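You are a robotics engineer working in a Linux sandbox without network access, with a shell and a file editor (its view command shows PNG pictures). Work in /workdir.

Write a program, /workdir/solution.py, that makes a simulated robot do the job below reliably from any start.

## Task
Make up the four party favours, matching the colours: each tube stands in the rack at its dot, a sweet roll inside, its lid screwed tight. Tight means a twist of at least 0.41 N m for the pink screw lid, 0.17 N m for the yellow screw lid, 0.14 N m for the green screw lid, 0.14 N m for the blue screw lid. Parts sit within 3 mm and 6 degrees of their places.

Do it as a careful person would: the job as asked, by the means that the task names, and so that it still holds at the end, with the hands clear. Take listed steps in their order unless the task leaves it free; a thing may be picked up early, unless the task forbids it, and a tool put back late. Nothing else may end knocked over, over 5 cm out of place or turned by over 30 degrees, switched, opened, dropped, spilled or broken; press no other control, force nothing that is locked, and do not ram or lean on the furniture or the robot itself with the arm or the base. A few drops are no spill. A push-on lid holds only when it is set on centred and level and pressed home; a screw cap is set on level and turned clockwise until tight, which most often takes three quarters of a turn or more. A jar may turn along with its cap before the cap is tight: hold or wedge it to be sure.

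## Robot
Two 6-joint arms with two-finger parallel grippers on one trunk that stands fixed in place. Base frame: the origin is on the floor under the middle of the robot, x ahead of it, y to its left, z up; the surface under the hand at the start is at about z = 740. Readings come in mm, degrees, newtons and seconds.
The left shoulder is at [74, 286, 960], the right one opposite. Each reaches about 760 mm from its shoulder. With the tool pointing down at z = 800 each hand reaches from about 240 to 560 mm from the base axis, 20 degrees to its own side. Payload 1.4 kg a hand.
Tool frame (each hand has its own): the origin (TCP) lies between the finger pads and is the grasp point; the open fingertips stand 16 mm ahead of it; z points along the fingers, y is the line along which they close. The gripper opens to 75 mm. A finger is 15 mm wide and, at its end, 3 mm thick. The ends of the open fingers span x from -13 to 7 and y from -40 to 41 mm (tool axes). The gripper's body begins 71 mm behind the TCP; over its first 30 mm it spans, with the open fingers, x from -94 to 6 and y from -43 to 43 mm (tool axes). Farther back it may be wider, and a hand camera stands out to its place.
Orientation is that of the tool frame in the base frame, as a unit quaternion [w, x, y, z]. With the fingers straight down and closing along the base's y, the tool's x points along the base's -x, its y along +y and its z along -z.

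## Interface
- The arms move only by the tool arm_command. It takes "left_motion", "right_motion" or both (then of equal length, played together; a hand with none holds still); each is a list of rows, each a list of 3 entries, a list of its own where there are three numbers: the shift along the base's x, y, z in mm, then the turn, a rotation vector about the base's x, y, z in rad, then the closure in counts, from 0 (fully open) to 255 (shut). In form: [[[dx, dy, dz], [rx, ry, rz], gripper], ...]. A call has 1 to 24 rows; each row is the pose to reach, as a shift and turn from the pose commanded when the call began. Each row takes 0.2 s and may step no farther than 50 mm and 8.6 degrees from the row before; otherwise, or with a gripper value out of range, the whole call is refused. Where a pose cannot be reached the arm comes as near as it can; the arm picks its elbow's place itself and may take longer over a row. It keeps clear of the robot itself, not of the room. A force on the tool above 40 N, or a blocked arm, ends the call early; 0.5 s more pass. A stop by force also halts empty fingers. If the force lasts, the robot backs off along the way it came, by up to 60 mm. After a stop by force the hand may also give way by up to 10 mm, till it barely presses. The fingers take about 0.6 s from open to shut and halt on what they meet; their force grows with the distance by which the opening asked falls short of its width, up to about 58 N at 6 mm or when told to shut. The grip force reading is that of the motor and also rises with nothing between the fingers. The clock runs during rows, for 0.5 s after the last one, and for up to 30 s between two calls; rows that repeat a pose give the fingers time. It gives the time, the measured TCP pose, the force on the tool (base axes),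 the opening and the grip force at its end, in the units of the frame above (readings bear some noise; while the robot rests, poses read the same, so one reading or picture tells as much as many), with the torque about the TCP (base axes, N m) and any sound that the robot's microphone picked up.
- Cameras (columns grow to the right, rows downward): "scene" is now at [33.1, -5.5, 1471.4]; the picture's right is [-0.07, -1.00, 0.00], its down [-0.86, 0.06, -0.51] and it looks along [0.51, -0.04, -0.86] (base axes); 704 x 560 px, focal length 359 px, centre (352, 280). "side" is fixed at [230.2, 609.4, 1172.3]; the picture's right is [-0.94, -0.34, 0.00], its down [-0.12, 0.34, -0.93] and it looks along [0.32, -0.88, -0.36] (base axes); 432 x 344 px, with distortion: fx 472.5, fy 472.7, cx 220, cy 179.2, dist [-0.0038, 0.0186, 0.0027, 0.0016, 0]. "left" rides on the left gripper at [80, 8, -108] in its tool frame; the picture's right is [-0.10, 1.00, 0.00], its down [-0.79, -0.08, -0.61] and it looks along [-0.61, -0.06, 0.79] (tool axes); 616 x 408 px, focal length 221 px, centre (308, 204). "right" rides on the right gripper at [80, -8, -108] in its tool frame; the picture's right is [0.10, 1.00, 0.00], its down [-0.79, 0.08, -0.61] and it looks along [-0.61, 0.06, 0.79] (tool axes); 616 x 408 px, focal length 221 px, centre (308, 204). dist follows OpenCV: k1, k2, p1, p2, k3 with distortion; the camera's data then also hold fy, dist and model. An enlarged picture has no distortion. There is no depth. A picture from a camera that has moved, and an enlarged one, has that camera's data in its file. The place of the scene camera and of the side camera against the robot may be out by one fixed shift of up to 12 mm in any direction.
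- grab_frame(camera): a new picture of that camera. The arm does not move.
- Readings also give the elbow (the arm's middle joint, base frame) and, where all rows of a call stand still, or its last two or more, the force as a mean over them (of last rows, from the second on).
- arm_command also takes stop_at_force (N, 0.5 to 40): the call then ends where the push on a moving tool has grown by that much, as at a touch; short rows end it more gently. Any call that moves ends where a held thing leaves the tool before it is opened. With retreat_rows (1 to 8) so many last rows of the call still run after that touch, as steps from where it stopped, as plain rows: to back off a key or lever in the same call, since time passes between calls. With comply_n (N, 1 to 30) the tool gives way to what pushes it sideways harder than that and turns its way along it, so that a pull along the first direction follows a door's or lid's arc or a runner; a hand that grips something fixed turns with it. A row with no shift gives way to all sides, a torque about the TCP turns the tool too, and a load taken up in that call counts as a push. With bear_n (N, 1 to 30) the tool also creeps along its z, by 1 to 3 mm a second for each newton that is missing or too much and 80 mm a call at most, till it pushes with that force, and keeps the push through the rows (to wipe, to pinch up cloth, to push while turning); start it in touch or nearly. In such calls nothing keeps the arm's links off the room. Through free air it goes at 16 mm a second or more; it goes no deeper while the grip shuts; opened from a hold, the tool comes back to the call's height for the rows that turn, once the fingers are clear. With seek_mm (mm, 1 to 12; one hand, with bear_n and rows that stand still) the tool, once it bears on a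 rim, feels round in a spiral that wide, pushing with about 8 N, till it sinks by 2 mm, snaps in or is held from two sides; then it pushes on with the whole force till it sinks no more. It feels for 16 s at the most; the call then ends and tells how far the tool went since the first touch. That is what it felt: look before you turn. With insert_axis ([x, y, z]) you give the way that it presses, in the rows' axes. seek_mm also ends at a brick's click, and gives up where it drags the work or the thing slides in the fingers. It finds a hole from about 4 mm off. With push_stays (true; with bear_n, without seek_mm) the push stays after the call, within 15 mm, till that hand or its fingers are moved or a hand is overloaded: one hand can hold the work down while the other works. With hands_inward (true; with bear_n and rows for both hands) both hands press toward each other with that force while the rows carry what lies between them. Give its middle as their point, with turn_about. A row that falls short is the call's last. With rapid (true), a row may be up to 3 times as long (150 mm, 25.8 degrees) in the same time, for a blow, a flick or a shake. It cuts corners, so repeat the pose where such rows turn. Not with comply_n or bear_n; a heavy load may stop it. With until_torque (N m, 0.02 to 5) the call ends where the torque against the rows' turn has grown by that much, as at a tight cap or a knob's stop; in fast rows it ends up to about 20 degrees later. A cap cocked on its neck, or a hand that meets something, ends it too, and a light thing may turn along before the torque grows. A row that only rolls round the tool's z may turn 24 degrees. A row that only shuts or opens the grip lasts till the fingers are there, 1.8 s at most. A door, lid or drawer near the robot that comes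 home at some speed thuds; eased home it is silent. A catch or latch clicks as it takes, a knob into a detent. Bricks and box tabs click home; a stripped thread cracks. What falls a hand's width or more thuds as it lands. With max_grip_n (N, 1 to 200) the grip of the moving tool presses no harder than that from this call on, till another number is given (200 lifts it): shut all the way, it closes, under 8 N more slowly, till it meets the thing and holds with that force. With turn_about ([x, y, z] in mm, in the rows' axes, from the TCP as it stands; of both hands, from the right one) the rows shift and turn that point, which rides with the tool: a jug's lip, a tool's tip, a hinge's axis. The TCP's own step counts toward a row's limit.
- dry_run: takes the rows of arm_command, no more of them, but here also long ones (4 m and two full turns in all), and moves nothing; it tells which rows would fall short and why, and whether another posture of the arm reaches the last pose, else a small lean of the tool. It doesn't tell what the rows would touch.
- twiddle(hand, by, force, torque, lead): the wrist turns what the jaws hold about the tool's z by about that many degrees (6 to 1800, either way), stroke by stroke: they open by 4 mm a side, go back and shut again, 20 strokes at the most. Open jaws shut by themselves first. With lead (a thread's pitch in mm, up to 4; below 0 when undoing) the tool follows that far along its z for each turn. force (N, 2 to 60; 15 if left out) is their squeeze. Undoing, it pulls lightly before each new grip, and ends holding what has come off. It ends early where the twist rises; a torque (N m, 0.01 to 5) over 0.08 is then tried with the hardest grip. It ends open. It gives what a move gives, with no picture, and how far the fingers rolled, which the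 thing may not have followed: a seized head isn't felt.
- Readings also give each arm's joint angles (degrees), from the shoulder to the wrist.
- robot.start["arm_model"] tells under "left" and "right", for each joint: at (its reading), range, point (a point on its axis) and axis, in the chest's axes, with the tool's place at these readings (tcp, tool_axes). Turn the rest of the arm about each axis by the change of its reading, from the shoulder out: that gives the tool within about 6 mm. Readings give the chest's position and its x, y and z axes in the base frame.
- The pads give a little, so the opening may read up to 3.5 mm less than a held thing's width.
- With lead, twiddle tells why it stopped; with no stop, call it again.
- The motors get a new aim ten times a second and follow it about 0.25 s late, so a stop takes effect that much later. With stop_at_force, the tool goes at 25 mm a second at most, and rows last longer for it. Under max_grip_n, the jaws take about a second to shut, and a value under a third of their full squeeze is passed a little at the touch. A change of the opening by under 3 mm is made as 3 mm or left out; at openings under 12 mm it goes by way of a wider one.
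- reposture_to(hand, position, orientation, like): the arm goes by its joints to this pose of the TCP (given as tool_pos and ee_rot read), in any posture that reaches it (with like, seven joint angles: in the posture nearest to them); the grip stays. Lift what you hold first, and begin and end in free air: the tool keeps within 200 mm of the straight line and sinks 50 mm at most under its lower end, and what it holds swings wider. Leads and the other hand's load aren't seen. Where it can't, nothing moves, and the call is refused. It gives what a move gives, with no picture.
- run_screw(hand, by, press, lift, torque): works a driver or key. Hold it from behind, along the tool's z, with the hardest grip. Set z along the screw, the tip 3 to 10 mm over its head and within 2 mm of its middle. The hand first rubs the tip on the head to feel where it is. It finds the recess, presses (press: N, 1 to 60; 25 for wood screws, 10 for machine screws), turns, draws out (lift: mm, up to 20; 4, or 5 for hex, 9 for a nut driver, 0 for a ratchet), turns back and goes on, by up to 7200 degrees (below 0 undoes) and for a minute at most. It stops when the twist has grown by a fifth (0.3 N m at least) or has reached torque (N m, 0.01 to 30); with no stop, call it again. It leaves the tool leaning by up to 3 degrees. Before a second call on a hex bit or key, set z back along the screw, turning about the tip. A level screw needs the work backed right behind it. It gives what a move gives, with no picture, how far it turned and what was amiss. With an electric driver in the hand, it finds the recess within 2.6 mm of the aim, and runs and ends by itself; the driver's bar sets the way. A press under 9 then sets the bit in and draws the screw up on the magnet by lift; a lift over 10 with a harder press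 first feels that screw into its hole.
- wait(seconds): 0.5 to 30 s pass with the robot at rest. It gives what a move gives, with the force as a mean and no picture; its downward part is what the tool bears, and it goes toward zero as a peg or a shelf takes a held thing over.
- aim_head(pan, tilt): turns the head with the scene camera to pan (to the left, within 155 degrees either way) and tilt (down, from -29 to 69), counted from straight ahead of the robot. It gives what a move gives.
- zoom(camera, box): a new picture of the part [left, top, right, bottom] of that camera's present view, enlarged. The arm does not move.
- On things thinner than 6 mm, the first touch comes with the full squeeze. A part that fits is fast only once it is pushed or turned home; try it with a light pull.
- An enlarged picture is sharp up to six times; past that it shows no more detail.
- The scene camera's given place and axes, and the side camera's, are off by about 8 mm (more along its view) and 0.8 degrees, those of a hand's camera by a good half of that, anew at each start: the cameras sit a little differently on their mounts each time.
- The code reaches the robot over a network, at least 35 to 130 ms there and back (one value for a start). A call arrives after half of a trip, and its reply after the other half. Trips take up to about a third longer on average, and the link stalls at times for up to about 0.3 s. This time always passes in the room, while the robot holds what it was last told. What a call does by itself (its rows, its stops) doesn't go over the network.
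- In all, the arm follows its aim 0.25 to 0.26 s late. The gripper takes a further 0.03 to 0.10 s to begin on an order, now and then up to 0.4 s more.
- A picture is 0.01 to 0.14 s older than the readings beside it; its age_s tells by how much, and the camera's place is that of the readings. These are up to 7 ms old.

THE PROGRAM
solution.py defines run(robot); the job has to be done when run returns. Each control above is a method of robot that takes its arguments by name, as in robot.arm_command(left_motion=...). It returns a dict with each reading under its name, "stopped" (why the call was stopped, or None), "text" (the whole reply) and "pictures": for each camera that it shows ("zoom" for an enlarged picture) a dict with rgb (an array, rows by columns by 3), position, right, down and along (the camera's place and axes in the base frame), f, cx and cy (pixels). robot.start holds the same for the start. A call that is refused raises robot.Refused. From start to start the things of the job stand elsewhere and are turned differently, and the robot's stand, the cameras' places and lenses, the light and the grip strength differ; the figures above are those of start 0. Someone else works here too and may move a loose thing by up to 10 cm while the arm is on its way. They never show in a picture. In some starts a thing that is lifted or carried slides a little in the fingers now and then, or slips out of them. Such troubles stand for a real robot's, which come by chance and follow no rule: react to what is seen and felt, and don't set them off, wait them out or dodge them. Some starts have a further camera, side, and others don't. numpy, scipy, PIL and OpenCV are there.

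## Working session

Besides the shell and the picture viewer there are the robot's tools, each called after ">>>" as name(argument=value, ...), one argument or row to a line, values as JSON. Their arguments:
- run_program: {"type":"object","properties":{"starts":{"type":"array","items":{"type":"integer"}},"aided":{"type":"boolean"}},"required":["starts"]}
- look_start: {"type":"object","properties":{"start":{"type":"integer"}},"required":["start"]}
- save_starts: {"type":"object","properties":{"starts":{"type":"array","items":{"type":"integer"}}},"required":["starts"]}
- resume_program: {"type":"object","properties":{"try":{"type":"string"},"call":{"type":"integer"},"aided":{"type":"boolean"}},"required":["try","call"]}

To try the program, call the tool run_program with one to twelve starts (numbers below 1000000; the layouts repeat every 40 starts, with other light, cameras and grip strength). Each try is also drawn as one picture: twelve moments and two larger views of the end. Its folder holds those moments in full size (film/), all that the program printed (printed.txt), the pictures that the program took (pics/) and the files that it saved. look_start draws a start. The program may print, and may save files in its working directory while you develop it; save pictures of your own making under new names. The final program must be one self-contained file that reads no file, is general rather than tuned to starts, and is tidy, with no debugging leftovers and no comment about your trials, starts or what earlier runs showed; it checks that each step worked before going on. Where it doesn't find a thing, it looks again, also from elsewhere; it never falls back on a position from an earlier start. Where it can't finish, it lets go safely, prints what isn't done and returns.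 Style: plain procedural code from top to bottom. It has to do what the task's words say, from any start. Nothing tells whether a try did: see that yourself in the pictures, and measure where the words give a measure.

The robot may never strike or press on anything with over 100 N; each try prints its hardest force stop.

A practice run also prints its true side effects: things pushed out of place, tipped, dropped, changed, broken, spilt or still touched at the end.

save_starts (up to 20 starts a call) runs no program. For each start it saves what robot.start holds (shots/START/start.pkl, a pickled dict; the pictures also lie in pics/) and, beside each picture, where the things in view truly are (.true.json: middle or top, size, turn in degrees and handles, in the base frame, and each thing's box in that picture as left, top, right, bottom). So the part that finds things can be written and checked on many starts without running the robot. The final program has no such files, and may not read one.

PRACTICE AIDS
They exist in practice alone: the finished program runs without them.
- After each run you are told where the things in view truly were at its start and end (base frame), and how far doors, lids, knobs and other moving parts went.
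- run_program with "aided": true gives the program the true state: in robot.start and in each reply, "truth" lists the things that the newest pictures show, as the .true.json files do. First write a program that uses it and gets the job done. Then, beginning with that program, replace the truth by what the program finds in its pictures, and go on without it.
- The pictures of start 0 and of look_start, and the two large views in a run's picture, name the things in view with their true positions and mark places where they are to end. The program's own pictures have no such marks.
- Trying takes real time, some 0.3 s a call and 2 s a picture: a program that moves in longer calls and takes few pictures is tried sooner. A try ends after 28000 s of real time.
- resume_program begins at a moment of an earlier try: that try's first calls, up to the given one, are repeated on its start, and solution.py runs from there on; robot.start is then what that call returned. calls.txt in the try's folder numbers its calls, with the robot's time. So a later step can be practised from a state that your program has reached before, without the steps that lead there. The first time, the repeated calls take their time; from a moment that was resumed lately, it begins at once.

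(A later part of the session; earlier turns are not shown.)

```bash
cd /workdir; ls; wc -l src/*; cat build.sh; ls runs
```

```text
__pycache__
bak
build.sh
dev
pics
runs
shots
solution.py
src
start0
   86 src/dbg.py
  160 src/p1_model.py
  309 src/p2_vision.py
  135 src/p3_map.py
  260 src/p4_plan.py
  287 src/p5_motion.py
  404 src/p6_job.py
 1641 total
#!/bin/bash
# build.sh [dbg]
cd /workdir
cat src/p[1-9]_*.py > solution.py
if [ "$1" = dbg ]; then cat src/dbg.py >> solution.py; [ -n "$2" ] && cat $2 >> solution.py; fi
python3 -m py_compile solution.py && wc -l solution.py
021_start40
021_start41
021_start42
021_start43
021_start44
021_start45
021_start46
021_start47
022_start41
022_start48
022_start49
022_start50
022_start51
022_start52
022_start53
022_start54
025_start50
025_start53
025_start54
025_start55
025_start56
025_start57
025_start58
025_start59
025_start60
025_start61
025_start67
025_start79
```

```bash
cd /workdir; cat src/p1_model.py src/p2_vision.py
```

```text
"""Make up four party favours.

Each tube is filled and closed on the table, tightened in the air between the two hands and then
stood in the rack. The scene camera maps the table; the hand cameras guide every grasp and placing.
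Lengths are in mm, angles in degrees. A thing is a dict: kind, colour, foot (middle of its
underside) and frame (its axes as columns, z along the thing).
"""
import contextlib
import itertools
import math

import cv2
import numpy as np
from scipy.optimize import linear_sum_assignment
from scipy.spatial.transform import Rotation

# ---------------------------------------------------------------- the job and its parts

COLOURS = ('pink', 'yellow', 'green', 'blue')
TIGHT = {'pink': 0.41, 'yellow': 0.17, 'green': 0.14, 'blue': 0.14}
# The loose things of one colour at first, once the roll is in, and once the lid is on.
STAGES = (('lid', 'roll', 'tube'), ('lid', 'filled'), ('capped',))
TABLE = 740.0
UP = np.array([0.0, 0.0, 1.0])

# Cylinders: radius, lower end, upper end, and the radius of a closed end's face.
BAND = (17.2, 46.0, 64.0, 0.0)
LID = (20.65, 0.5, 17.5, 20.2)
ROLL = (10.6, 0.5, 75.3, 10.25)
WALL = (17.0, 3.3, 46.0, 0.0)
TUBE_FLOOR = 4.0
LID_SEAT = 76.0
LID_REST = 80.0
# Radius and height of the whole thing, and the height and force at which it is gripped.
BULK = {'lid': (20.5, 18), 'roll': (10.5, 76), 'tube': (17, 90), 'filled': (17, 90), 'capped': (20.5, 96)}
GRIP = {'lid': (11, 42), 'roll': (69, 15), 'tube': (70, 30), 'filled': (70, 30), 'capped': (87, 40)}
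HOLD_HEIGHT = 20.0
RACK_HALF = np.array([134.4, 35.7])
RACK_TOP = 34.0
HOLES = (-99.0, -33.0, 33.0, 99.0)
HOLE_RADIUS = 17.7
HOLE_FLOOR = 8.0
DOT_OFFSET = -26.8
DOT_RADIUS = 6.6
# Middle and half width of each colour's hue, and its least saturation.
HUES = {'pink': (332, 26, 0.17), 'yellow': (52, 13, 0.42), 'green': (128, 36, 0.17), 'blue': (224, 22, 0.30),
        'brown': (20, 19, 0.25)}

# ---------------------------------------------------------------- geometry of the robot

SIDE = {'left': 1, 'right': -1}
# The elbow is kept well short of straight, where the arm is weak and its readings are poor.
JOINT_LOW = np.array([-148, -88, 36, -84, 2, -114.0])
JOINT_HIGH = np.array([173, 118, 170, 87, 178, 114.0])
JOINT_MIDDLE = np.array([20, 35, 80, 35, 90, 0.0])
WRIST = np.array([44, 0, 166.4])
CAMERA = np.array([80.0, 0.0, -108.0])
# The trunk's front upper edge (x, z), and balls in the tool frame that must stay clear of it.
TRUNK = np.array([142.0, 829.0])
BALLS = np.array([[86, 0, -115, 55], [-44, 0, -166, 100], [-44, 0, -80, 128]])
DOWN = np.diag([-1.0, 1.0, -1.0])
PINCH = np.array([0.0, 0.0, 8.0])
# What sets the readings apart from the map. For each arm: every joint's zero, the change of that over
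# 60 degrees, and a shift; for both: the shift of the map. First their likely sizes, then their values.
ERROR_SIZES = np.array(([0.5, 0.4, 0.4, 2, 2, 2] + [0.4] * 6 + [5] * 3) * 2 + [18, 18])
ERRORS = np.zeros(len(ERROR_SIZES))


def unit(v):
    return np.asarray(v, float) / np.linalg.norm(v)


def turn(axis, angle):
    return Rotation.from_rotvec(unit(axis) * math.radians(angle)).as_matrix()


def onto(a, b):
    """The least rotation that lays the unit vector a onto b."""
    axis = np.cross(a, b)
    return turn(axis + [1e-12, 0, 0], math.degrees(math.atan2(np.linalg.norm(axis), a @ b)))


def angle_between(a, b):
    return math.degrees(math.atan2(np.linalg.norm(np.cross(a, b)), a @ b))


def heading(v):
    return math.degrees(math.atan2(v[1], v[0]))


def attitude(yaw, tilt):
    """Tool axes with the fingers leaning from straight down by tilt, towards yaw."""
    return turn(UP, yaw) @ turn([0, 1, 0], -tilt) @ DOWN


def shoulder(hand):
    return np.array([60.0, 300.0 * SIDE[hand], 960.0])


def joints(hand, p, R):
    """The six joint angles for a tool pose; beyond the arm's length the elbow is straight."""
    wrist = p - R @ WRIST - shoulder(hand)
    azimuth = math.atan2(wrist[1], wrist[0])
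    c, s = math.cos(azimuth), math.sin(azimuth)
    M = np.array([[c, s, 0], [-s, c, 0], [0, 0, 1]]) @ R
    pitch = math.atan2(-M[2, 2], M[0, 2])
    swing = math.asin(min(max(M[1, 2], -1), 1))
    roll = math.atan2(M[1, 0], M[1, 1])
    out = math.hypot(wrist[0], wrist[1]) - 20 - 74 * math.cos(pitch)
    high = wrist[2] + 74 * math.sin(pitch)
    upper, fore = 264.0, math.hypot(245, 60)
    span = min(max(math.hypot(out, high), 100), upper + fore - 0.01)
    lift = math.pi / 2 - math.atan2(high, out) - math.acos((upper ** 2 + span ** 2 - fore ** 2) / (2 * upper * span))
    elbow = math.pi - math.acos((upper ** 2 + fore ** 2 - span ** 2) / (2 * upper * fore)) + math.atan2(60, 245)
    side = SIDE[hand]
    return np.degrees([-side * azimuth, lift, elbow, pitch - lift - elbow + math.pi / 2,
                       math.pi / 2 + side * swing, -side * roll])


def error_effects(hand, p, R, lever=0.0):
    """How each of the errors shifts a point that rides with the tool, and how it turns it, in rad."""
    q, wrist = joints(hand, p, R), p - R @ WRIST
    out = unit((wrist - shoulder(hand)) * [1, 1, 0])
    across = np.array([-out[1], out[0], 0])
    pitched = unit(R[:, 2] - (R[:, 2] @ across) * across)
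    hinge = shoulder(hand) + 20 * out
    elbow = hinge + 264 * (math.cos(math.radians(q[1])) * UP + math.sin(math.radians(q[1])) * out)
    pivots = np.array([shoulder(hand), hinge, elbow, wrist - 74 * pitched, wrist, wrist])
    axes = np.radians([UP, across, across, across, pitched[2] * out - (pitched @ out) * UP, R[:, 2]])
    turns = np.hstack([np.cross(axes, p + lever - pivots), axes]).T
    own = np.hstack([turns, turns * (q - JOINT_MIDDLE) / 60, np.eye(6, 3)])
    return np.hstack([own * (hand == 'left'), own * (hand == 'right'), np.eye(6, 2)])


def on_map(hand, p, R):
    """The pose on the map at which a hand is when it reads this pose."""
    error = error_effects(hand, p, R) @ ERRORS
    return p + error[:3], Rotation.from_rotvec(error[3:]).as_matrix() @ R


def as_read(hand, p, R, rounds=3):
    """The pose that a hand reads when it is at this pose on the map."""
    read = p, R
    for _ in range(rounds):
        error = error_effects(hand, *read) @ ERRORS
        read = p - error[:3], Rotation.from_rotvec(-error[3:]).as_matrix() @ R
    return read


def reachable(hand, p, R, spare=0.0):
    """Whether the arm reaches the pose with spare mm of reach, and some of each joint's range, left over."""
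    p, R = as_read(hand, p, R, 1)
    outward = unit((p - shoulder(hand)) * [1, 1, 0])
    for q in (joints(hand, p, R), joints(hand, p + spare * outward, R)):
        # The wrist meets its stop early where it is bent further than it reads.
        q[3] += max(ERRORS[3 if hand == 'left' else 18], 0)
        if (q < JOINT_LOW + spare / 4).any() or (q > JOINT_HIGH - spare / 4).any():
            return False
    beyond = np.maximum((p + BALLS[:, :3] @ R.T)[:, ::2] - TRUNK, 0)
    return (np.hypot(*beyond.T) > BALLS[:, 3] + spare * 0.7).all()


# ---------------------------------------------------------------- finding things in a picture

def thing_at(kind, colour, foot, frame=np.eye(3)):
    return {'kind': kind, 'colour': colour, 'foot': np.asarray(foot, float), 'frame': frame, 'lid': LID_SEAT}


def upright(thing):
    return thing['frame'][2, 2] > 0.8


def lying(kind, colour, yaw, place=np.zeros(2)):
    """A thing on its side with its middle over a place, pointing towards yaw."""
    frame = turn(UP, yaw) @ turn([0, 1, 0], 87.5 if kind == 'capped' else 90)
    radius, height = BULK[kind]
    return thing_at(kind, colour, [*place[:2], TABLE + radius - 1.5 * (kind == 'capped')] - frame[:, 2] * height / 2, frame)


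def point_on(thing, height):
    return thing['foot'] + height * thing['frame'][:, 2]


def cylinders(thing):
    """The coloured cylinders of a thing; the first gives its place."""
    inside = (ROLL[0], ROLL[1] + TUBE_FLOOR, ROLL[2] + TUBE_FLOOR, ROLL[3])
    lid = (LID[0], thing['lid'] + LID[1], thing['lid'] + LID[2], LID[3])
    return {'lid': [LID], 'roll': [ROLL], 'tube': [BAND], 'filled': [BAND, inside],
            'capped': [BAND, lid, inside]}[thing['kind']]


def middle(thing):
    return point_on(thing, RACK_TOP if thing['kind'] == 'rack' else sum(cylinders(thing)[0][1:3]) / 2)


def body_points(thing):
    """Points on the outside of a thing."""
    radius, height = BULK[thing['kind']]
    ring = [(radius * math.cos(a), radius * math.sin(a)) for a in np.arange(10) * math.pi / 5]
    return thing['foot'] + np.array([(x, y, z) for x, y in ring for z in np.linspace(0, height, 4)]) @ thing['frame'].T


def end_for_end(thing):
    """A lying thing turned round about its coloured middle."""
    spin = turn(UP, 180)
    return {**thing, 'foot': middle(thing) + spin @ (thing['foot'] - middle(thing)), 'frame': spin @ thing['frame']}


def project(cam, points):
    d = np.asarray(points, float) - cam['position']
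    depth = np.maximum(d @ cam['along'], 1.0)
    return np.stack([cam['f'] * (d @ cam['right']) / depth + cam['cx'] - 0.5,
                     cam['f'] * (d @ cam['down']) / depth + cam['cy'] - 0.5], -1)


def ray(cam, pixel):
    return (cam['along'] + cam['right'] * (pixel[0] + 0.5 - cam['cx']) / cam['f']
            + cam['down'] * (pixel[1] + 0.5 - cam['cy']) / cam['f'])


def on_level(cam, direction, z):
    return cam['position'] + direction * (z - cam['position'][2]) / direction[2]


def pixels_per_mm(cam, point):
    return cam['f'] / max((point - cam['position']) @ cam['along'], 30.0)


def develop(cam):
    """The picture with its white set right, and how strongly each pixel shows each colour."""
    rgb = cam['rgb'].astype(np.float32)
    low, high = rgb.min(2), rgb.max(2)
    pale = high - low <= max(0.25, np.percentile((high - low) / (high + 1), 10)) * high
    pale &= low >= np.percentile(low[pale], 70)
    image = cv2.GaussianBlur(rgb * (200 / np.maximum(np.median(rgb[pale], 0), 1)), (0, 0), 0.8)
    h, s, v = cv2.split(cv2.cvtColor(image / 200, cv2.COLOR_RGB2HSV))
    cam = {**cam, 'image': image, 'saturation': s, 'value': v, 'shown': np.ones_like(v)}
    for colour, (hue, span, least) in HUES.items():
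        cam[colour] = (np.clip((span - np.abs((h - hue + 180) % 360 - 180)) / 4, 0, 1)
                       * np.clip((s - least) / 0.1 + 0.5, 0, 1) * np.clip((v - 0.12) / 0.08, 0, 1))
    cam['brown'] *= np.clip((0.72 - v) / 0.1, 0, 1)
    return cam


def sample(image, pixels):
    pixels = np.asarray(pixels, np.float32)
    return cv2.remap(image, pixels[..., 0], pixels[..., 1], cv2.INTER_LINEAR, borderMode=cv2.BORDER_REPLICATE)


def cylinder_edges(eye, foot, axis, cylinder, n=28):
    """Points on a cylinder's visible edges, with each edge's direction and outward side."""
    radius, low, high, face = cylinder
    height = (eye - foot) @ axis
    towards = unit(eye - foot - height * axis + 1e-6)
    limit = math.acos(min(radius / max((eye - foot) @ towards, 1e-6), 1.0))
    rows = []
    for level, sign in ((low, -1), (high, 1)):
        if face and (height - level) * sign > 0:
            rows += [(a, face, level, 0, 0) for a in np.linspace(limit, 2 * math.pi - limit, n + 2)[1:-1]]
        else:
            rows += [(a, radius, level, sign, 0) for a in np.linspace(-limit, limit, n + 2)[1:-1]]
    for side in (-1, 1):
        levels = np.linspace(low, high, 2 + (n // 4 if high - low < 30 else n * 2 // 3))[1:-1]
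        rows += [(side * limit, radius, level, 0, 1) for level in levels]
    angle, radius, level, sign, straight = np.array(rows).T[:, :, None]
    radial = np.cos(angle) * towards + np.sin(angle) * np.cross(axis, towards)
    return (foot + radius * radial + level * axis, np.where(straight, axis, np.cross(axis, radial)),
            np.where(sign, sign * axis, radial))


def rack_circles(rack):
    """Points round the rack's holes and dots, with the outward direction at each."""
    circles = []
    for x, (y, radius, n) in itertools.product(HOLES, ((0, HOLE_RADIUS, 40), (DOT_OFFSET, DOT_RADIUS, 16))):
        angle = np.arange(n) * 2 * math.pi / n
        radial = np.stack([np.cos(angle), np.sin(angle), np.zeros(n)], 1) @ rack['frame'].T
        circles.append((rack['foot'] + rack['frame'] @ [x, y, RACK_TOP] + radius * radial, radial))
    return circles


def rack_edges(eye, rack, fine):
    """The same for the rack; a fine fit leaves out its foot, which lies in shadow."""
    eye = (eye - rack['foot']) @ rack['frame']
    rows = []
    for k, sign in itertools.product((0, 1), (-1, 1)):
        out, along = sign * np.eye(3)[k], np.eye(3)[1 - k]
        facing = eye @ out > RACK_HALF[k]
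        if not (fine and facing):
            for t in np.arange(3 - RACK_HALF[1 - k], RACK_HALF[1 - k], 6):
                rows.append((out * RACK_HALF[k] + t * along + (not facing) * RACK_TOP * UP, along, -UP if facing else out))
    points, along, out = np.array(rows).transpose(1, 0, 2) @ rack['frame'].T
    return [(points + rack['foot'], along, out)] + [
        (rim, np.cross(rack['frame'][:, 2], radial), -radial) for rim, radial in rack_circles(rack)]


def thing_edges(eye, thing, fine):
    """All edges of a thing, and which of them bound its colour; the clear wall serves a fine fit only."""
    if thing['kind'] == 'rack':
        edges = rack_edges(eye, thing, fine)
    else:
        parts = cylinders(thing)[:2 if thing['kind'] == 'capped' else 1]
        edges = [cylinder_edges(eye, thing['foot'], thing['frame'][:, 2], part) for part in parts]
    coloured = sum(len(edge[0]) for edge in edges)
    if fine and thing['kind'] in ('tube', 'filled', 'capped'):
        wall = cylinder_edges(eye, thing['foot'], thing['frame'][:, 2], WALL)
        edges.append([column[wall[2] @ thing['frame'][:, 2] < 0.5] for column in wall])
    points, along, out = (np.vstack(column) for column in zip(*edges))
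    return points, along, out, np.arange(len(points)) < coloured


def hull(cam, points):
    return cv2.convexHull(project(cam, points).astype(np.float32))[:, 0]


def silhouette(cam, thing):
    """Polygons that cover the thing's coloured parts in the picture."""
    if thing['kind'] == 'rack':
        corners = np.array(list(itertools.product((-1, 1), (-1, 1), (0, 1)))) * [*RACK_HALF, RACK_TOP]
        return [hull(cam, thing['foot'] + corners @ thing['frame'].T)]
    polygons = []
    for part in cylinders(thing):
        points = cylinder_edges(cam['position'], thing['foot'], thing['frame'][:, 2], part, 12)[0]
        polygons.append(hull(cam, points) if part[3] else project(cam, np.vstack([points[:12], points[23:11:-1]])))
    return polygons


def paint(shape, polygons):
    canvas = np.zeros(shape, np.uint8)
    for polygon in polygons:
        cv2.fillPoly(canvas, [np.round(polygon * 8).astype(np.int32)], 1, shift=3)
    return canvas


def hide(cam, *bodies):
    """The picture with what lies behind these sets of points marked as not shown."""
    return {**cam, 'shown': cam['shown'] * (1 - paint(cam['shown'].shape, [hull(cam, points) for points in bodies]))}


def spots(cam, thing, within):
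    """Slide the thing's silhouette over its colour; yields the thing where it matches, with the match, best first.

    That is done in a view that faces the thing squarely, or the rack's top."""
    flat, sight = thing['kind'] == 'rack', middle(thing) - cam['position']
    along = -thing['frame'][:, 2] if flat else unit(sight)
    right = unit(cam['right'] - (cam['right'] @ along) * along)
    scale = 0.5 if flat else 1.0
    view = {'position': cam['position'], 'along': along, 'right': right, 'down': np.cross(along, right),
            'f': scale * sight @ along, 'cx': 0.5, 'cy': 0.5}
    polygons = silhouette(view, thing)
    rim, far = 4, int(within * scale) + 1
    corner = np.floor(np.vstack(polygons).min(0)) - rim - 1
    w, h = np.minimum(np.vstack(polygons).max(0) - corner + rim + 2, 500).astype(int)
    inside = paint((h, w), [polygon - corner for polygon in polygons])
    if 'dots' in thing:
        inside &= 1 - paint((h, w), [project(view, points) - corner for points, _ in rack_circles(thing)])
    ring = cv2.dilate(inside, np.ones((2 * rim + 1, 2 * rim + 1), np.uint8)) - inside
    grid = np.stack(np.meshgrid(np.arange(-far, w + far), np.arange(-far, h + far)), -1) + corner
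    pixels = project(cam, cam['position'] + view['f'] * along + grid @ [right, view['down']]).astype(np.float32)
    shown, coloured = (cv2.remap(layer, pixels, None, cv2.INTER_LINEAR) for layer in (cam['shown'], cam[thing['colour']]))
    shares = []
    for area in (inside.astype(np.float32), ring.astype(np.float32)):
        in_view = cv2.matchTemplate(shown, area, cv2.TM_CCORR)
        least = max(0.6 * in_view[far, far], 0.08 * area.sum() + 1)
        shares.append(cv2.matchTemplate(coloured * shown, area, cv2.TM_CCORR) / np.maximum(in_view, least))
    matches = shares[0] - shares[1]
    while True:
        _, match, _, at = cv2.minMaxLoc(matches)
        yield {**thing, 'foot': thing['foot'] + (np.array(at) - far) @ [right, view['down']] / scale}, match
        cv2.circle(matches, at, 7, -1, -1)


def spot(cam, thing, within):
    return next(spots(cam, thing, within))


def recolour(cam, thing):
    """The picture with the thing's colour told anew: by what lies inside its silhouette and what lies round it."""
    inside = paint(cam['shown'].shape, silhouette(cam, thing))
    depth = cv2.distanceTransform(inside, cv2.DIST_L2, 3) - cv2.distanceTransform(1 - inside, cv2.DIST_L2, 3)
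    depth /= pixels_per_mm(cam, middle(thing))
    code = np.minimum(1.5 * np.sqrt(cam['image']), 31).astype(int) @ [1024, 32, 1]
    own, around = (np.bincount(code[area], cam['shown'][area], 32768)[code] / max(area.sum(), 1)
                   for area in (depth > 1, (depth < -1.5) & (depth > -7)))
    likeness = (own + 0.002 * cam[thing['colour']]) / (own + around + 0.002)
    return {**cam, thing['colour']: cv2.GaussianBlur(likeness.astype(np.float32), (0, 0), 0.8)}


def edge_offsets(image, pixels, normals, reach):
    """How far along each normal the strongest edge lies, and its strength; of a mask, only where it ends."""
    t = np.arange(-reach - 1, reach + 1.01, 0.5)
    profile = sample(image, pixels[:, None] + t[None, :, None] * normals[:, None])
    fall = profile[:, :-2] - profile[:, 2:]
    slope = np.linalg.norm(fall, axis=2) / 40 if image.ndim == 3 else np.maximum(fall, 0) * 3
    t = t[1:-1]
    k = np.clip((slope * np.exp(-0.5 * (t / reach) ** 2)).argmax(1), 1, len(t) - 2)
    before, peak, after = (slope[np.arange(len(k)), k + j] for j in (-1, 0, 1))
    offset = t[k] + 0.5 * np.clip(0.5 * (before - after) / np.minimum(before - 2 * peak + after, -1e-6), -1, 1)
    return offset, np.where(np.abs(offset) < reach - 0.3, np.minimum(peak, 1), 0)


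def fit_edges(cam, mask, model, x, prior, noise, reaches):
    """Parameters that lay a model's edges on the picture's, and the share of edges then found.

    The model gives a view and edges for its parameters; it is led in on the mask, then set on the picture."""
    size = np.array(mask.shape[::-1])
    for reach, fine in [(r, False) for r in reaches] + [(r, True) for r in (4, 3, 2.5, 2, 2)]:
        view, points, along, out, coloured = model(x, fine)
        pixels = project(view, points)
        normals = (project(view, points + 0.1 * along) - pixels)[:, ::-1] * [1, -1]
        normals /= np.linalg.norm(normals, axis=1, keepdims=True) + 1e-9
        normals *= np.where(((project(view, points + 0.1 * out) - pixels) * normals).sum(1) < 0, -1, 1)[:, None]
        offset, weight = edge_offsets(cam['image'] if fine else mask, pixels, normals, reach)
        in_view = ((pixels > 2) & (pixels < size - 3)).all(1) & (sample(cam['shown'], [pixels + 2 * normals])[0] > 0.5)
        weight = weight * in_view * (sample(mask, [pixels - 2.5 * normals])[0] > 0.4 * coloured - 0.01 if fine else 1)
        J = np.zeros((len(pixels), len(x)))
        for j, nudge in enumerate(1e-3 * np.eye(len(x))):
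            moved = project(*model(x + nudge, fine)[:2])
            if len(moved) == len(pixels):
                J[:, j] = ((moved - pixels) * normals).sum(1) / 1e-3
        step = np.zeros(len(x))
        for share in (0.6, 0.3, 0.15):
            w = (weight / noise) ** 2 / (1 + ((offset - J @ step) / max(reach * share, 0.35)) ** 2)
            step = np.linalg.solve(J.T @ (w[:, None] * J) + np.diag(prior ** -2.0), J.T @ (w * offset) - x / prior ** 2)
        x = x + step
    found = (weight > 0.15) & (np.abs(offset - J @ step) < 0.9)
    shares = [(found & edges).sum() / max((in_view & edges).sum(), 40) for edges in (coloured, ~coloured)]
    return x, shares[0] * (1 + 0.4 * shares[1])


def fit(cam, thing, doubts=(60, 0.05, 0.05), start=np.zeros(3)):
    """The thing set exactly on its edges, and the fit's quality.

    The doubts tell how far it may be off to the side, in height and in lean; the fit starts from a shift."""
    pivot = middle(thing)

    def moved(x):
        spin = Rotation.from_rotvec(thing['frame'] @ np.radians(x[3:6])).as_matrix()
        return {**thing, 'foot': pivot + x[:3] + spin @ (thing['foot'] - pivot), 'frame': spin @ thing['frame'],
                'lid': thing['lid'] + x[6]}

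    aside, height, lean = doubts
    scale = pixels_per_mm(cam, pivot)
    prior = np.array([aside, aside, height, *np.where(np.abs(thing['frame'][2]) > 0.9, 20, lean), 12])
    reach = max(4.0, (6 if thing['kind'] == 'rack' else 3) * scale)
    x, quality = fit_edges(cam, cam[thing['colour']], lambda x, fine: (cam, *thing_edges(cam['position'], moved(x), fine)),
                           np.append(start, np.zeros(4)), prior, max(1.2, scale / 2), (reach, reach, reach * 0.6 + 1, 4))
    return moved(x), quality


def mounted(hand, p, R, mount):
    """Place and axes of a hand's camera, given how it sits off its nominal place."""
    side = SIDE[hand]
    axes = np.array([[-0.0973 * side, 0.9953, 0], [-0.7870, -0.0770 * side, -0.6121], [-0.6092, -0.0594 * side, 0.7908]])
    right, down, along = axes @ (R @ Rotation.from_rotvec(np.radians(mount[3:])).as_matrix()).T
    return {'position': p + R @ (CAMERA + [0, 7.75 * side, 0] + mount[:3]), 'right': right, 'down': down, 'along': along}


def fit_mount(hand, cam, gap):
    """How a hand's camera sits on its mount, from the edges of the open fingers, and the fit's quality."""
    lines = [([8, 0, 14.2], [-6.5, 0, 14.9], 5, -1), ([-6.5, 0, 14.9], [-33, 0, -22], 14, -1),
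             ([7, 1.4, 16], [7, 6.4, -11], 12, 1), ([7, 6.5, -13], [7, 12, -26], 6, 1)]
    rows = []
    for side, (start, end, n, outer) in itertools.product((-1, 1), lines):
        start, end = (np.array([start, end]) + [0, gap / 2, 0]) * [1, side, 1]
        rows += [(start + t * (end - start), unit(end - start), [0, side * outer, 0]) for t in np.linspace(0, 1, n + 2)[1:-1]]
    edges = (*np.array(rows).transpose(1, 0, 2), np.ones(len(rows), bool))
    dark = np.clip((0.4 - cam['value']) / 0.12, 0, 1)
    return fit_edges(cam, dark, lambda x, fine: ({**cam, **mounted(hand, np.zeros(3), np.eye(3), x)}, *edges),
                     np.zeros(6), np.array([5, 5, 6, 0.1, 0.1, 0.1]), 0.5, (50, 50, 30, 20, 10, 5))
```

```bash
cd /workdir; cat src/p3_map.py src/p4_plan.py
```

```text
# ---------------------------------------------------------------- mapping the table

AREA = np.array([[150.0, -480.0], [790.0, 420.0]])
CELL = 3.0


def patches(cam, colour, least):
    """Direction and size of each patch of a colour that lies on the table and covers so many square mm."""
    mask = cv2.dilate((cam[colour] > 0.4).astype(np.uint8), np.ones((5, 5)))
    count, _, stats, centres = cv2.connectedComponentsWithStats(mask)
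    found = []
    for k in range(1, count):
        point = on_level(cam, ray(cam, centres[k]), TABLE + 30)
        scale = pixels_per_mm(cam, point)
        if (point[:2] > AREA[0]).all() and (point[:2] < AREA[1]).all() and stats[k, 4] > least * scale ** 2:
            found.append((ray(cam, centres[k]), max(stats[k, 2:4]) / scale / 2))
    return found


def at_level(cam, seen, thing):
    """What was seen, slid along the line of sight to the height at which the thing is."""
    slide = on_level(cam, middle(seen) - cam['position'], middle(thing)[2]) - middle(seen)
    return {**seen, 'foot': seen['foot'] + slide}


def best_match(cam, patch, poses):
    """Try a thing in several poses on a patch of its colour; returns the best of them and its match."""
    direction, size = patch
    tries = []
    for thing in poses:
        start = thing['foot'] + on_level(cam, direction, middle(thing)[2]) - middle(thing)
        seen, match = spot(cam, {**thing, 'foot': start}, min(size, 70))
        tries.append((at_level(cam, seen, thing), match))
    return max(tries, key=lambda result: result[1])


def judge_rack(cam, start, known):
    """The rack fitted from a start, with how well that is borne out; an unknown one must show its four dots."""
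    rack, trust = fit(cam, start, (60, 15, 0.05))
    if known:
        dots, plain = known['dots'], rack['frame'][:, 0] @ known['frame'][:, 0] > 0
    else:
        pixels = project(cam, rack['foot'] + np.array([[x, DOT_OFFSET, RACK_TOP] for x in HOLES]) @ rack['frame'].T)
        shown = np.array([sample(cv2.blur(cam[colour], (3, 3)), [pixels])[0] for colour in COLOURS])
        colours, holes = linear_sum_assignment(-shown)
        dots, plain = {colour: HOLES[k] for colour, k in zip(COLOURS, holes)}, shown[colours, holes].sum() > 2.3
    return {**at_level(cam, rack, start), 'dots': dots, 'trust': trust * plain}


def find_rack(cam, known):
    """The rack, with the colour of the dot at each hole; it is sought first where it was."""
    rack = judge_rack(cam, known, known) if known else {'trust': 0.0}
    if rack['trust'] < 0.6:
        poses = [thing_at('rack', 'brown', [0, 0, TABLE], turn(UP, yaw)) for yaw in range(0, 180, 4)]
        for patch in patches(cam, 'brown', 6000):
            place, match = best_match(cam, patch, poses)
            for yaw, shift in itertools.product((0, 180), (0, -10, 10) if match > 0.3 else ()):
                start = {**place, 'foot': place['foot'] + shift * place['frame'][:, 0], 'frame': place['frame'] @ turn(UP, yaw)}
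                rack = max(rack, judge_rack(cam, start, known), key=lambda rack: rack['trust'])
    return rack if rack['trust'] > (0.3 if known else 0.5) else known


def candidates(cam, colour, kinds, fallen):
    """What each patch of a colour may be, with how well that is borne out and the pixels it covers."""
    found = []
    for patch, kind in itertools.product(patches(cam, colour, 200), kinds):
        groups = [[thing_at(kind, colour, [0, 0, TABLE])]]
        if fallen:
            groups.append([lying(kind, colour, yaw) for yaw in range(0, 180 if kind in ('lid', 'roll', 'tube') else 360, 15)])
        for poses in groups:
            thing, match = best_match(cam, patch, poses)
            if match > 0.4:
                ways = [thing, end_for_end(thing)] if kind == 'tube' and not upright(thing) else [thing]
                thing, quality = max((fit(cam, way) for way in ways), key=lambda way: way[1])
                trust = spot(cam, thing, 2)[1] * min(quality, 1)
                if trust > 0.2:
                    found.append({**thing, 'trust': trust, 'covers': paint(cam['shown'].shape, silhouette(cam, thing)) > 0})
    return found


def hole(rack, colour):
    return rack['foot'] + rack['frame'] @ [rack['dots'][colour], 0, HOLE_FLOOR]


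def least_trust(parts):
    return min([thing['trust'] for thing in parts.values()] or [0])


def find_parts(cam, colour, rack, stages, fallen):
    """The parts of one colour by kind, at the stage that accounts best for the picture."""
    racked = thing_at('capped', colour, hole(rack, colour))
    if spot(cam, racked, 12)[1] > 0.5:
        return {'racked': {**racked, 'trust': 1.0}}
    found = candidates(cam, colour, set(sum(stages, ())), fallen)
    best, best_worth = {}, 0.0
    for kinds in stages:
        for parts in itertools.product(*([thing for thing in found if thing['kind'] == kind] for kind in kinds)):
            worth = sum(thing['covers'].sum() * (thing['trust'] - 0.35) for thing in parts)
            worth -= sum((a['covers'] & b['covers']).sum() for a, b in itertools.combinations(parts, 2))
            if worth > best_worth:
                best, best_worth = {thing['kind']: thing for thing in parts}, worth
    return best if fallen or least_trust(best) > 0.45 else find_parts(cam, colour, rack, stages, True)


def all_things(world):
    return [world['rack']] + [thing for parts in world['parts'].values() for thing in parts.values()]


def cells(points):
    """Column and row of points on the maps of the table."""
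    return (np.asarray(points)[..., :2] - AREA[0]) / CELL


def map_table(cam, things):
    """Two maps in mm: the distance to anything foreign on the table, and to that or the table's edge."""
    x, y = np.meshgrid(*(np.arange(low, high, CELL) for low, high in AREA.T))
    pixels = project(cam, np.stack([x, y, np.full_like(x, TABLE)], -1))
    known = np.zeros(cam['value'].shape, np.uint8)
    for thing in things:
        known |= paint(known.shape, silhouette(cam, thing) if thing['kind'] == 'rack' else [hull(cam, body_points(thing))])
    margin = 2 * int(7 * pixels_per_mm(cam, np.array([450, 0, TABLE]))) + 1
    bare = np.maximum((cam['saturation'] < 0.18) & (cam['value'] > 0.55), cv2.dilate(known, np.ones((margin, margin))))
    bare = cv2.remap(bare, *pixels.astype(np.float32).transpose(2, 0, 1), cv2.INTER_NEAREST)
    bare = cv2.morphologyEx(cv2.medianBlur(bare, 3), cv2.MORPH_OPEN, np.ones((3, 3)))
    outline = max(cv2.findContours(bare, cv2.RETR_EXTERNAL, cv2.CHAIN_APPROX_SIMPLE)[0], key=cv2.contourArea)
    top = cv2.fillConvexPoly(np.zeros_like(bare), cv2.convexHull(outline), 1)
    foreign = cv2.erode(top, np.ones((5, 5))) & (1 - bare)
    return [CELL * cv2.distanceTransform(free, cv2.DIST_L2, 5) for free in (1 - foreign, top & bare)]


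def map_value(grid, points):
    column, row = np.clip(np.round(cells(points)), 0, np.array(grid.shape[::-1]) - 1).astype(int).T
    return grid[row, column]


# ---------------------------------------------------------------- planning grasps and paths

FOREIGN_HEIGHT = 75.0
ROOMY = 8.0
# Tilts of the tool against a thing's axis, each with its cost, by whether the thing stands before and after.
TILTS = {(True, True): [(tilt, 0.1 * abs(tilt) + 0.8 * max(tilt - 50, 0))
                        for tilt in (0, 10, 20, 30, 40, 45, 50, 54, 58, 65, -10, -20, -30)],
         (False, True): [(65, 0), (58, 0), (72, 1), (50, 2), (-50, 6), (-40, 7)],
         (False, False): [(90, 0), (-90, 1), (110, 2), (-70, 3), (130, 4), (-50, 5)]}
# Beyond these tilts the hand's camera no longer shows the target under the load.
MOST_TILT = {'roll': 30, 'lid': 50, 'capped': 65}
OTHER = {'left': 'right', 'right': 'left'}
NO_PLAN = {'worth': -1e9, 'room': -1.0}
CENTRE = np.array([380.0, 0.0, TABLE])
FAILED_GRASPS = []


def box_points(low, high):
    return list(itertools.product(*(np.linspace(a, b, int((b - a) / 14) + 2) for a, b in zip(low, high))))


def hand_points(gap):
    """Points on the fingers, body, wrist and camera, in the tool frame."""
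    points = []
    for z, side in itertools.product((16, 8, 0, -10, -20, -30, -40, -52, -62), (-1, 1)):
        back = np.interp(z, [-52, -40, -20, 0, 16], [-90, -57, -35, -17, -6])
        thick = np.interp(z, [-57, -40, -20, 0, 16], [29, 20, 12, 6, 3])
        points += [(x, side * (gap / 2 + y), z) for x in np.linspace(back, 8, int((8 - back) / 12) + 2) for y in (0, thick)]
    points += box_points((-94, -43, -71), (8, 43, -71)) + box_points((74, -20, -127), (98, 20, -103))
    points += [(x, 0, -85 - x / 4) for x in range(8, 80, 12)] + box_points((5, -45, -200), (15, 45, -140))
    return np.array(points)


def opening(kind, skew=0.0):
    return min(2 * BULK[kind][0] + (16 if kind == 'lid' else 18) + 0.5 * abs(skew), 75)


def name(thing):
    return f"{thing['colour']} {thing['kind']}"


def clearance(world, points, *ignored):
    """The least distance from the points to anything that stands on the table."""
    least = np.hypot(map_value(world['foreign'], points), np.maximum(points[:, 2] - TABLE - FOREIGN_HEIGHT, 0)).min()
    for thing in all_things(world):
        if name(thing) not in [name(other) for other in ignored if other]:
            half, (radius, height) = (RACK_HALF, (0, RACK_TOP)) if thing['kind'] == 'rack' else (0, BULK[thing['kind']])
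            local = np.abs((points - point_on(thing, height / 2)) @ thing['frame'])
            aside = np.maximum(np.hypot(*np.maximum(local[:, :2] - half, 0).T) - radius, 0)
            least = min(least, np.hypot(aside, np.maximum(local[:, 2] - height / 2, 0)).min())
    return least


def grasp_point(thing, R):
    """Where the tool goes to pinch the thing; at a low thing it stays back so that the fingertips clear its base."""
    p = point_on(thing, GRIP[thing['kind']][0]) - R @ PINCH
    tips = p + np.array(list(itertools.product((-6, 8), (0,), (16,)))) @ R.T
    return p + UP * max(0.0, body_points(thing)[:, 2].min() + 3.5 - tips[:, 2].min())


def socket(target, colour):
    """The middle of the opening that takes a thing of this colour, and its axis."""
    if target['kind'] == 'rack':
        return hole(target, colour) + (RACK_TOP - HOLE_FLOOR) * target['frame'][:, 2], target['frame'][:, 2]
    return point_on(target, BULK['tube'][1]), target['frame'][:, 2]


def hover(tilt):
    """How high over its target a load is first held; lower at a steep tilt, so that the target stays in view."""
    return np.interp(tilt, [45, 58], [30, 16])


def best_grasp(world, hand, thing, tilt, target=None, skews=(0,)):
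    """The best way to grip the thing at this tilt, on the table or in a target: its worth, clearance and tool axes.

    A lying thing may be taken askew: the closing fingers turn it into line."""
    best, focus, rise = (-1e9, -1.0, None), middle(thing), 55.0
    if target:
        mouth = socket(target, thing['colour'])[0]
        focus, rise = mouth if target['kind'] == 'rack' else middle(target), mouth[2] + hover(tilt) - thing['foot'][2]
    ways = itertools.product(range(0, 360, 12), [0]) if upright(thing) else itertools.product([180 * (tilt < 0)], skews)
    for yaw, skew in ways:
        R = turn(UP, skew) @ thing['frame'] @ attitude(yaw, tilt)
        p = grasp_point(thing, R)
        if reachable(hand, p, R, 10) and reachable(hand, p + rise * UP, R, 10):
            points = hand_points(opening(thing['kind'], skew))
            placed = p + points @ R.T
            if placed[points[:, 2] < -15, 2].min() > TABLE + 12:
                room = clearance(world, placed, thing, target)
                view = clearance(world, np.linspace(p + R @ CAMERA, focus, 12), thing, target)
                q = joints(hand, p, R)
                failures = sum(failed == name(thing) and np.trace(axes.T @ R) > 2.8 for failed, axes in FAILED_GRASPS)
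                worth = (min(room, 18) - 0.6 * max(20 - view, 0) - 0.03 * abs(q[5]) - 0.04 * abs(q[4] - 90)
                         - 0.1 * abs(skew) - 4 * failures)
                best = max(best, (worth, room, R), key=lambda grasp: grasp[0])
    return best


def plan_transfer(world, thing, there, target=None):
    """The hand and the tool's axes at both ends for putting the thing there, with the least clearance."""
    best = NO_PLAN
    ways = [thing, end_for_end(thing)] if thing['kind'] == 'roll' and not upright(thing) else [thing]
    for hand, way, (tilt, cost) in itertools.product(SIDE, ways, TILTS[upright(thing), upright(there)]):
        if 18 - cost > best['worth'] and (not target or 0 <= tilt <= MOST_TILT[thing['kind']]):
            start = best_grasp(world, hand, way, tilt, skews=(0, -15, 15, -30, 30, -45, 45))
            end = best_grasp(world, hand, there, tilt, target) if start[1] >= 0 else start
            worth = min(start[0], end[0]) - cost
            if end[1] >= 0 and worth > best['worth']:
                best = {'worth': worth, 'room': min(start[1], end[1]), 'hand': hand, 'thing': way, 'there': there,
                        'target': target, 'tilt': tilt, 'start': start[2], 'end': end[2]}
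    return best


def stroke_yaws(hand, foot):
    """The yaws between which a hand above this place screws a lid down."""
    ahead = heading(foot - shoulder(hand))
    return ahead + 88, ahead - 88


def screwing_hand(world, tube):
    """The hand that can best turn a lid on this tube from straight above, if any can."""
    points = hand_points(opening('capped'))
    for hand in sorted(SIDE, key=lambda hand: np.linalg.norm(tube['foot'] - shoulder(hand))):
        p = tube['foot'] + (GRIP['capped'][0] + PINCH[2]) * UP
        axes = [attitude(yaw, 0) for yaw in np.linspace(*stroke_yaws(hand, p), 9)]
        if (all(reachable(hand, p + 50 * UP, R, 4) for R in axes)
                and clearance(world, np.vstack([p + points @ R.T for R in axes]), tube) > ROOMY):
            return hand
    return None


def free_spots(world, thing, near):
    """Places where the thing could stand, the roomiest and nearest to a point first."""
    spots = []
    for x, y in itertools.product(*(np.arange(low, high, 15.0) for low, high in AREA.T)):
        foot = np.array([x, y, TABLE])
        edge = map_value(world['room'], foot)
        if edge > 36 and x < world['rack']['foot'][0]:
            room = min(clearance(world, foot[None] + 10 * UP, thing), edge + 10)
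            if room > 36:
                spots.append((min(room, 70) - 0.06 * np.linalg.norm(foot - near), foot))
    return [foot for _, foot in sorted(spots, key=lambda spot: -spot[0])]


def resting_poses(world, thing, place, standing):
    """The ways in which the thing can stand, or else lie, at a place."""
    kind, colour = thing['kind'], thing['colour']
    poses = [thing_at(kind, colour, place)] if standing else [lying(kind, colour, yaw, place) for yaw in range(0, 360, 30)]
    return [there for there in poses if clearance(world, body_points(there), thing) > 4]


def changed(world, there):
    """The world as it would be with one thing put elsewhere."""
    colour = there['colour']
    return {**world, 'parts': {**world['parts'], colour: {**world['parts'][colour], there['kind']: there}}}


def plan_move_aside(world, thing, suits, standing=True, spacing=0):
    """A transfer of the thing to a free spot where it suits; spots that don't suit rule out those within the spacing."""
    best, barred = NO_PLAN, [(thing['foot'], 40 * upright(thing))]
    for place in free_spots(world, thing, CENTRE):
        if all(np.linalg.norm(place - other) >= radius for other, radius in barred):
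            poses = [there for there in resting_poses(world, thing, place, standing) if suits(changed(world, there), there)]
            best = max([best] + [plan_transfer(world, thing, there) for there in poses], key=lambda plan: plan['worth'])
            if poses or spacing:
                barred.append((place, max(spacing, 40)))
            if best['room'] >= ROOMY or len(barred) > 7:
                break
    return best


def plan_stand_up(world, thing):
    """Stand a fallen thing up; if it lies badly for that, first lay it where it can be done."""
    def liftable(world, there):
        return any(best_grasp(world, hand, there, 65)[1] > ROOMY for hand in SIDE)

    def suits(world, there):
        return there['kind'] in ('roll', 'lid') or screwing_hand(world, there)

    plan = plan_move_aside(world, thing, suits)
    if plan['room'] < 4:
        plan = max(plan, plan_move_aside(world, thing, liftable, False), key=lambda plan: plan['room'])
    return plan


def plan_meeting(world, hand, favour):
    """Where the other hand can hold the lifted favour from the side, and the yaws left to this hand there."""
    other, points = OTHER[hand], hand_points(60)
    best = None
    for dx, dy, z in itertools.product(range(-120, 121, 30), range(-180, 181, 30), range(855, 950, 15)):
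        foot = np.array([favour['foot'][0] + dx, favour['foot'][1] + dy, z])
        cost = z + 0.15 * math.hypot(dx, dy) - 1.5 * min(map_value(world['room'], foot), 80)
        if best and cost >= best['cost']:
            continue
        ahead = heading(foot - shoulder(other))
        R = attitude(ahead, 86)
        path = [foot + HOLD_HEIGHT * UP - back * R[:, 2] for back in (0, 35, 70)]
        if not all(reachable(other, p, R, 15) for p in path):
            continue
        p = foot + (GRIP['capped'][0] + PINCH[2]) * UP
        yaws = [yaw for yaw in ahead + np.arange(60, -61, -10) if reachable(hand, p + 10 * UP, attitude(yaw, 0), 10)]
        if len(yaws) > 7 and clearance(world, np.vstack([p + points @ R.T for p in path]), favour) > 25:
            best = {'cost': cost, 'foot': foot, 'side': R, 'yaws': (yaws[0], yaws[-1])}
    return best


def sweep(hand, start, end, shares):
    """Poses between two poses, going round the shoulder; the tool's lean is kept apart from its yaw."""
    ends = []
    for p, R in (start, end):
        d = p - shoulder(hand)
        quaternion = Rotation.from_matrix(R @ DOWN).as_quat()
        yaw = math.degrees(2 * math.atan2(quaternion[2], quaternion[3]))
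        lean = Rotation.from_matrix(turn(UP, -yaw) @ R @ DOWN).as_rotvec()
        ends.append(np.array([math.hypot(d[0], d[1]), heading(d), d[2], (yaw - heading(d) + 180) % 360 - 180, *lean]))
    poses = []
    for share in shares:
        radius, azimuth, z, twist, *lean = ends[0] + share * (ends[1] - ends[0])
        poses.append((shoulder(hand) + turn(UP, azimuth) @ [radius, 0, z],
                      turn(UP, azimuth + twist) @ Rotation.from_rotvec(lean).as_matrix() @ DOWN))
    return poses


def drawn_in(hand, p, R):
    """The pose, drawn in and leant outward as far as the arm needs to reach it."""
    inward = unit((shoulder(hand) - p) * [1, 1, 0])
    poses = ((p + back * inward, turn(np.cross(UP, inward), back / 5) @ R) for back in range(0, 160, 5))
    return next((pose for pose in poses if reachable(hand, *pose, 3)), (p, R))


def raised(hand, pose, z):
    p, R = pose
    return drawn_in(hand, np.array([p[0], p[1], z]), R) if z > p[2] else pose


def plan_path(world, hand, start, end, points, *ignored):
    """Waypoints up, across and down, as low as leaves good clearance for the points that ride with the tool."""
    def room(pose):
        placed = pose[0] + points @ pose[1].T
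        return min(clearance(world, placed, *ignored), placed[:, 2].min() - TABLE + 5)

    ends = [(pose[0], room(pose)) for pose in (start, end)]
    best = (-1e9, [end])
    for z in np.arange(min(start[0][2], end[0][2]), 1041, 20):
        tops = raised(hand, start, z), raised(hand, end, z)
        detours = [drawn_in(hand, *pose) for pose in sweep(hand, *tops, (0.25, 0.5, 0.75)) if not reachable(hand, *pose)]
        way = [start, tops[0], *detours, tops[1], end]
        margin = 0.0
        for a, b in zip(way, way[1:]):
            steps = int(np.linalg.norm(b[0] - a[0]) / 20 + Rotation.from_matrix(b[1] @ a[1].T).magnitude() * 6) + 2
            for p, R in sweep(hand, a, b, np.linspace(0, 1, steps)[1:]):
                needed = min([25] + [gap - 3 + 0.4 * np.linalg.norm((p - at)[:2]) for at, gap in ends])
                margin = min(margin, room((p, R)) - needed - 5 * (not reachable(hand, p, R)))
        if margin > best[0]:
            best = (margin, way[1:])
        if margin >= 0:
            break
    return best[1]
```

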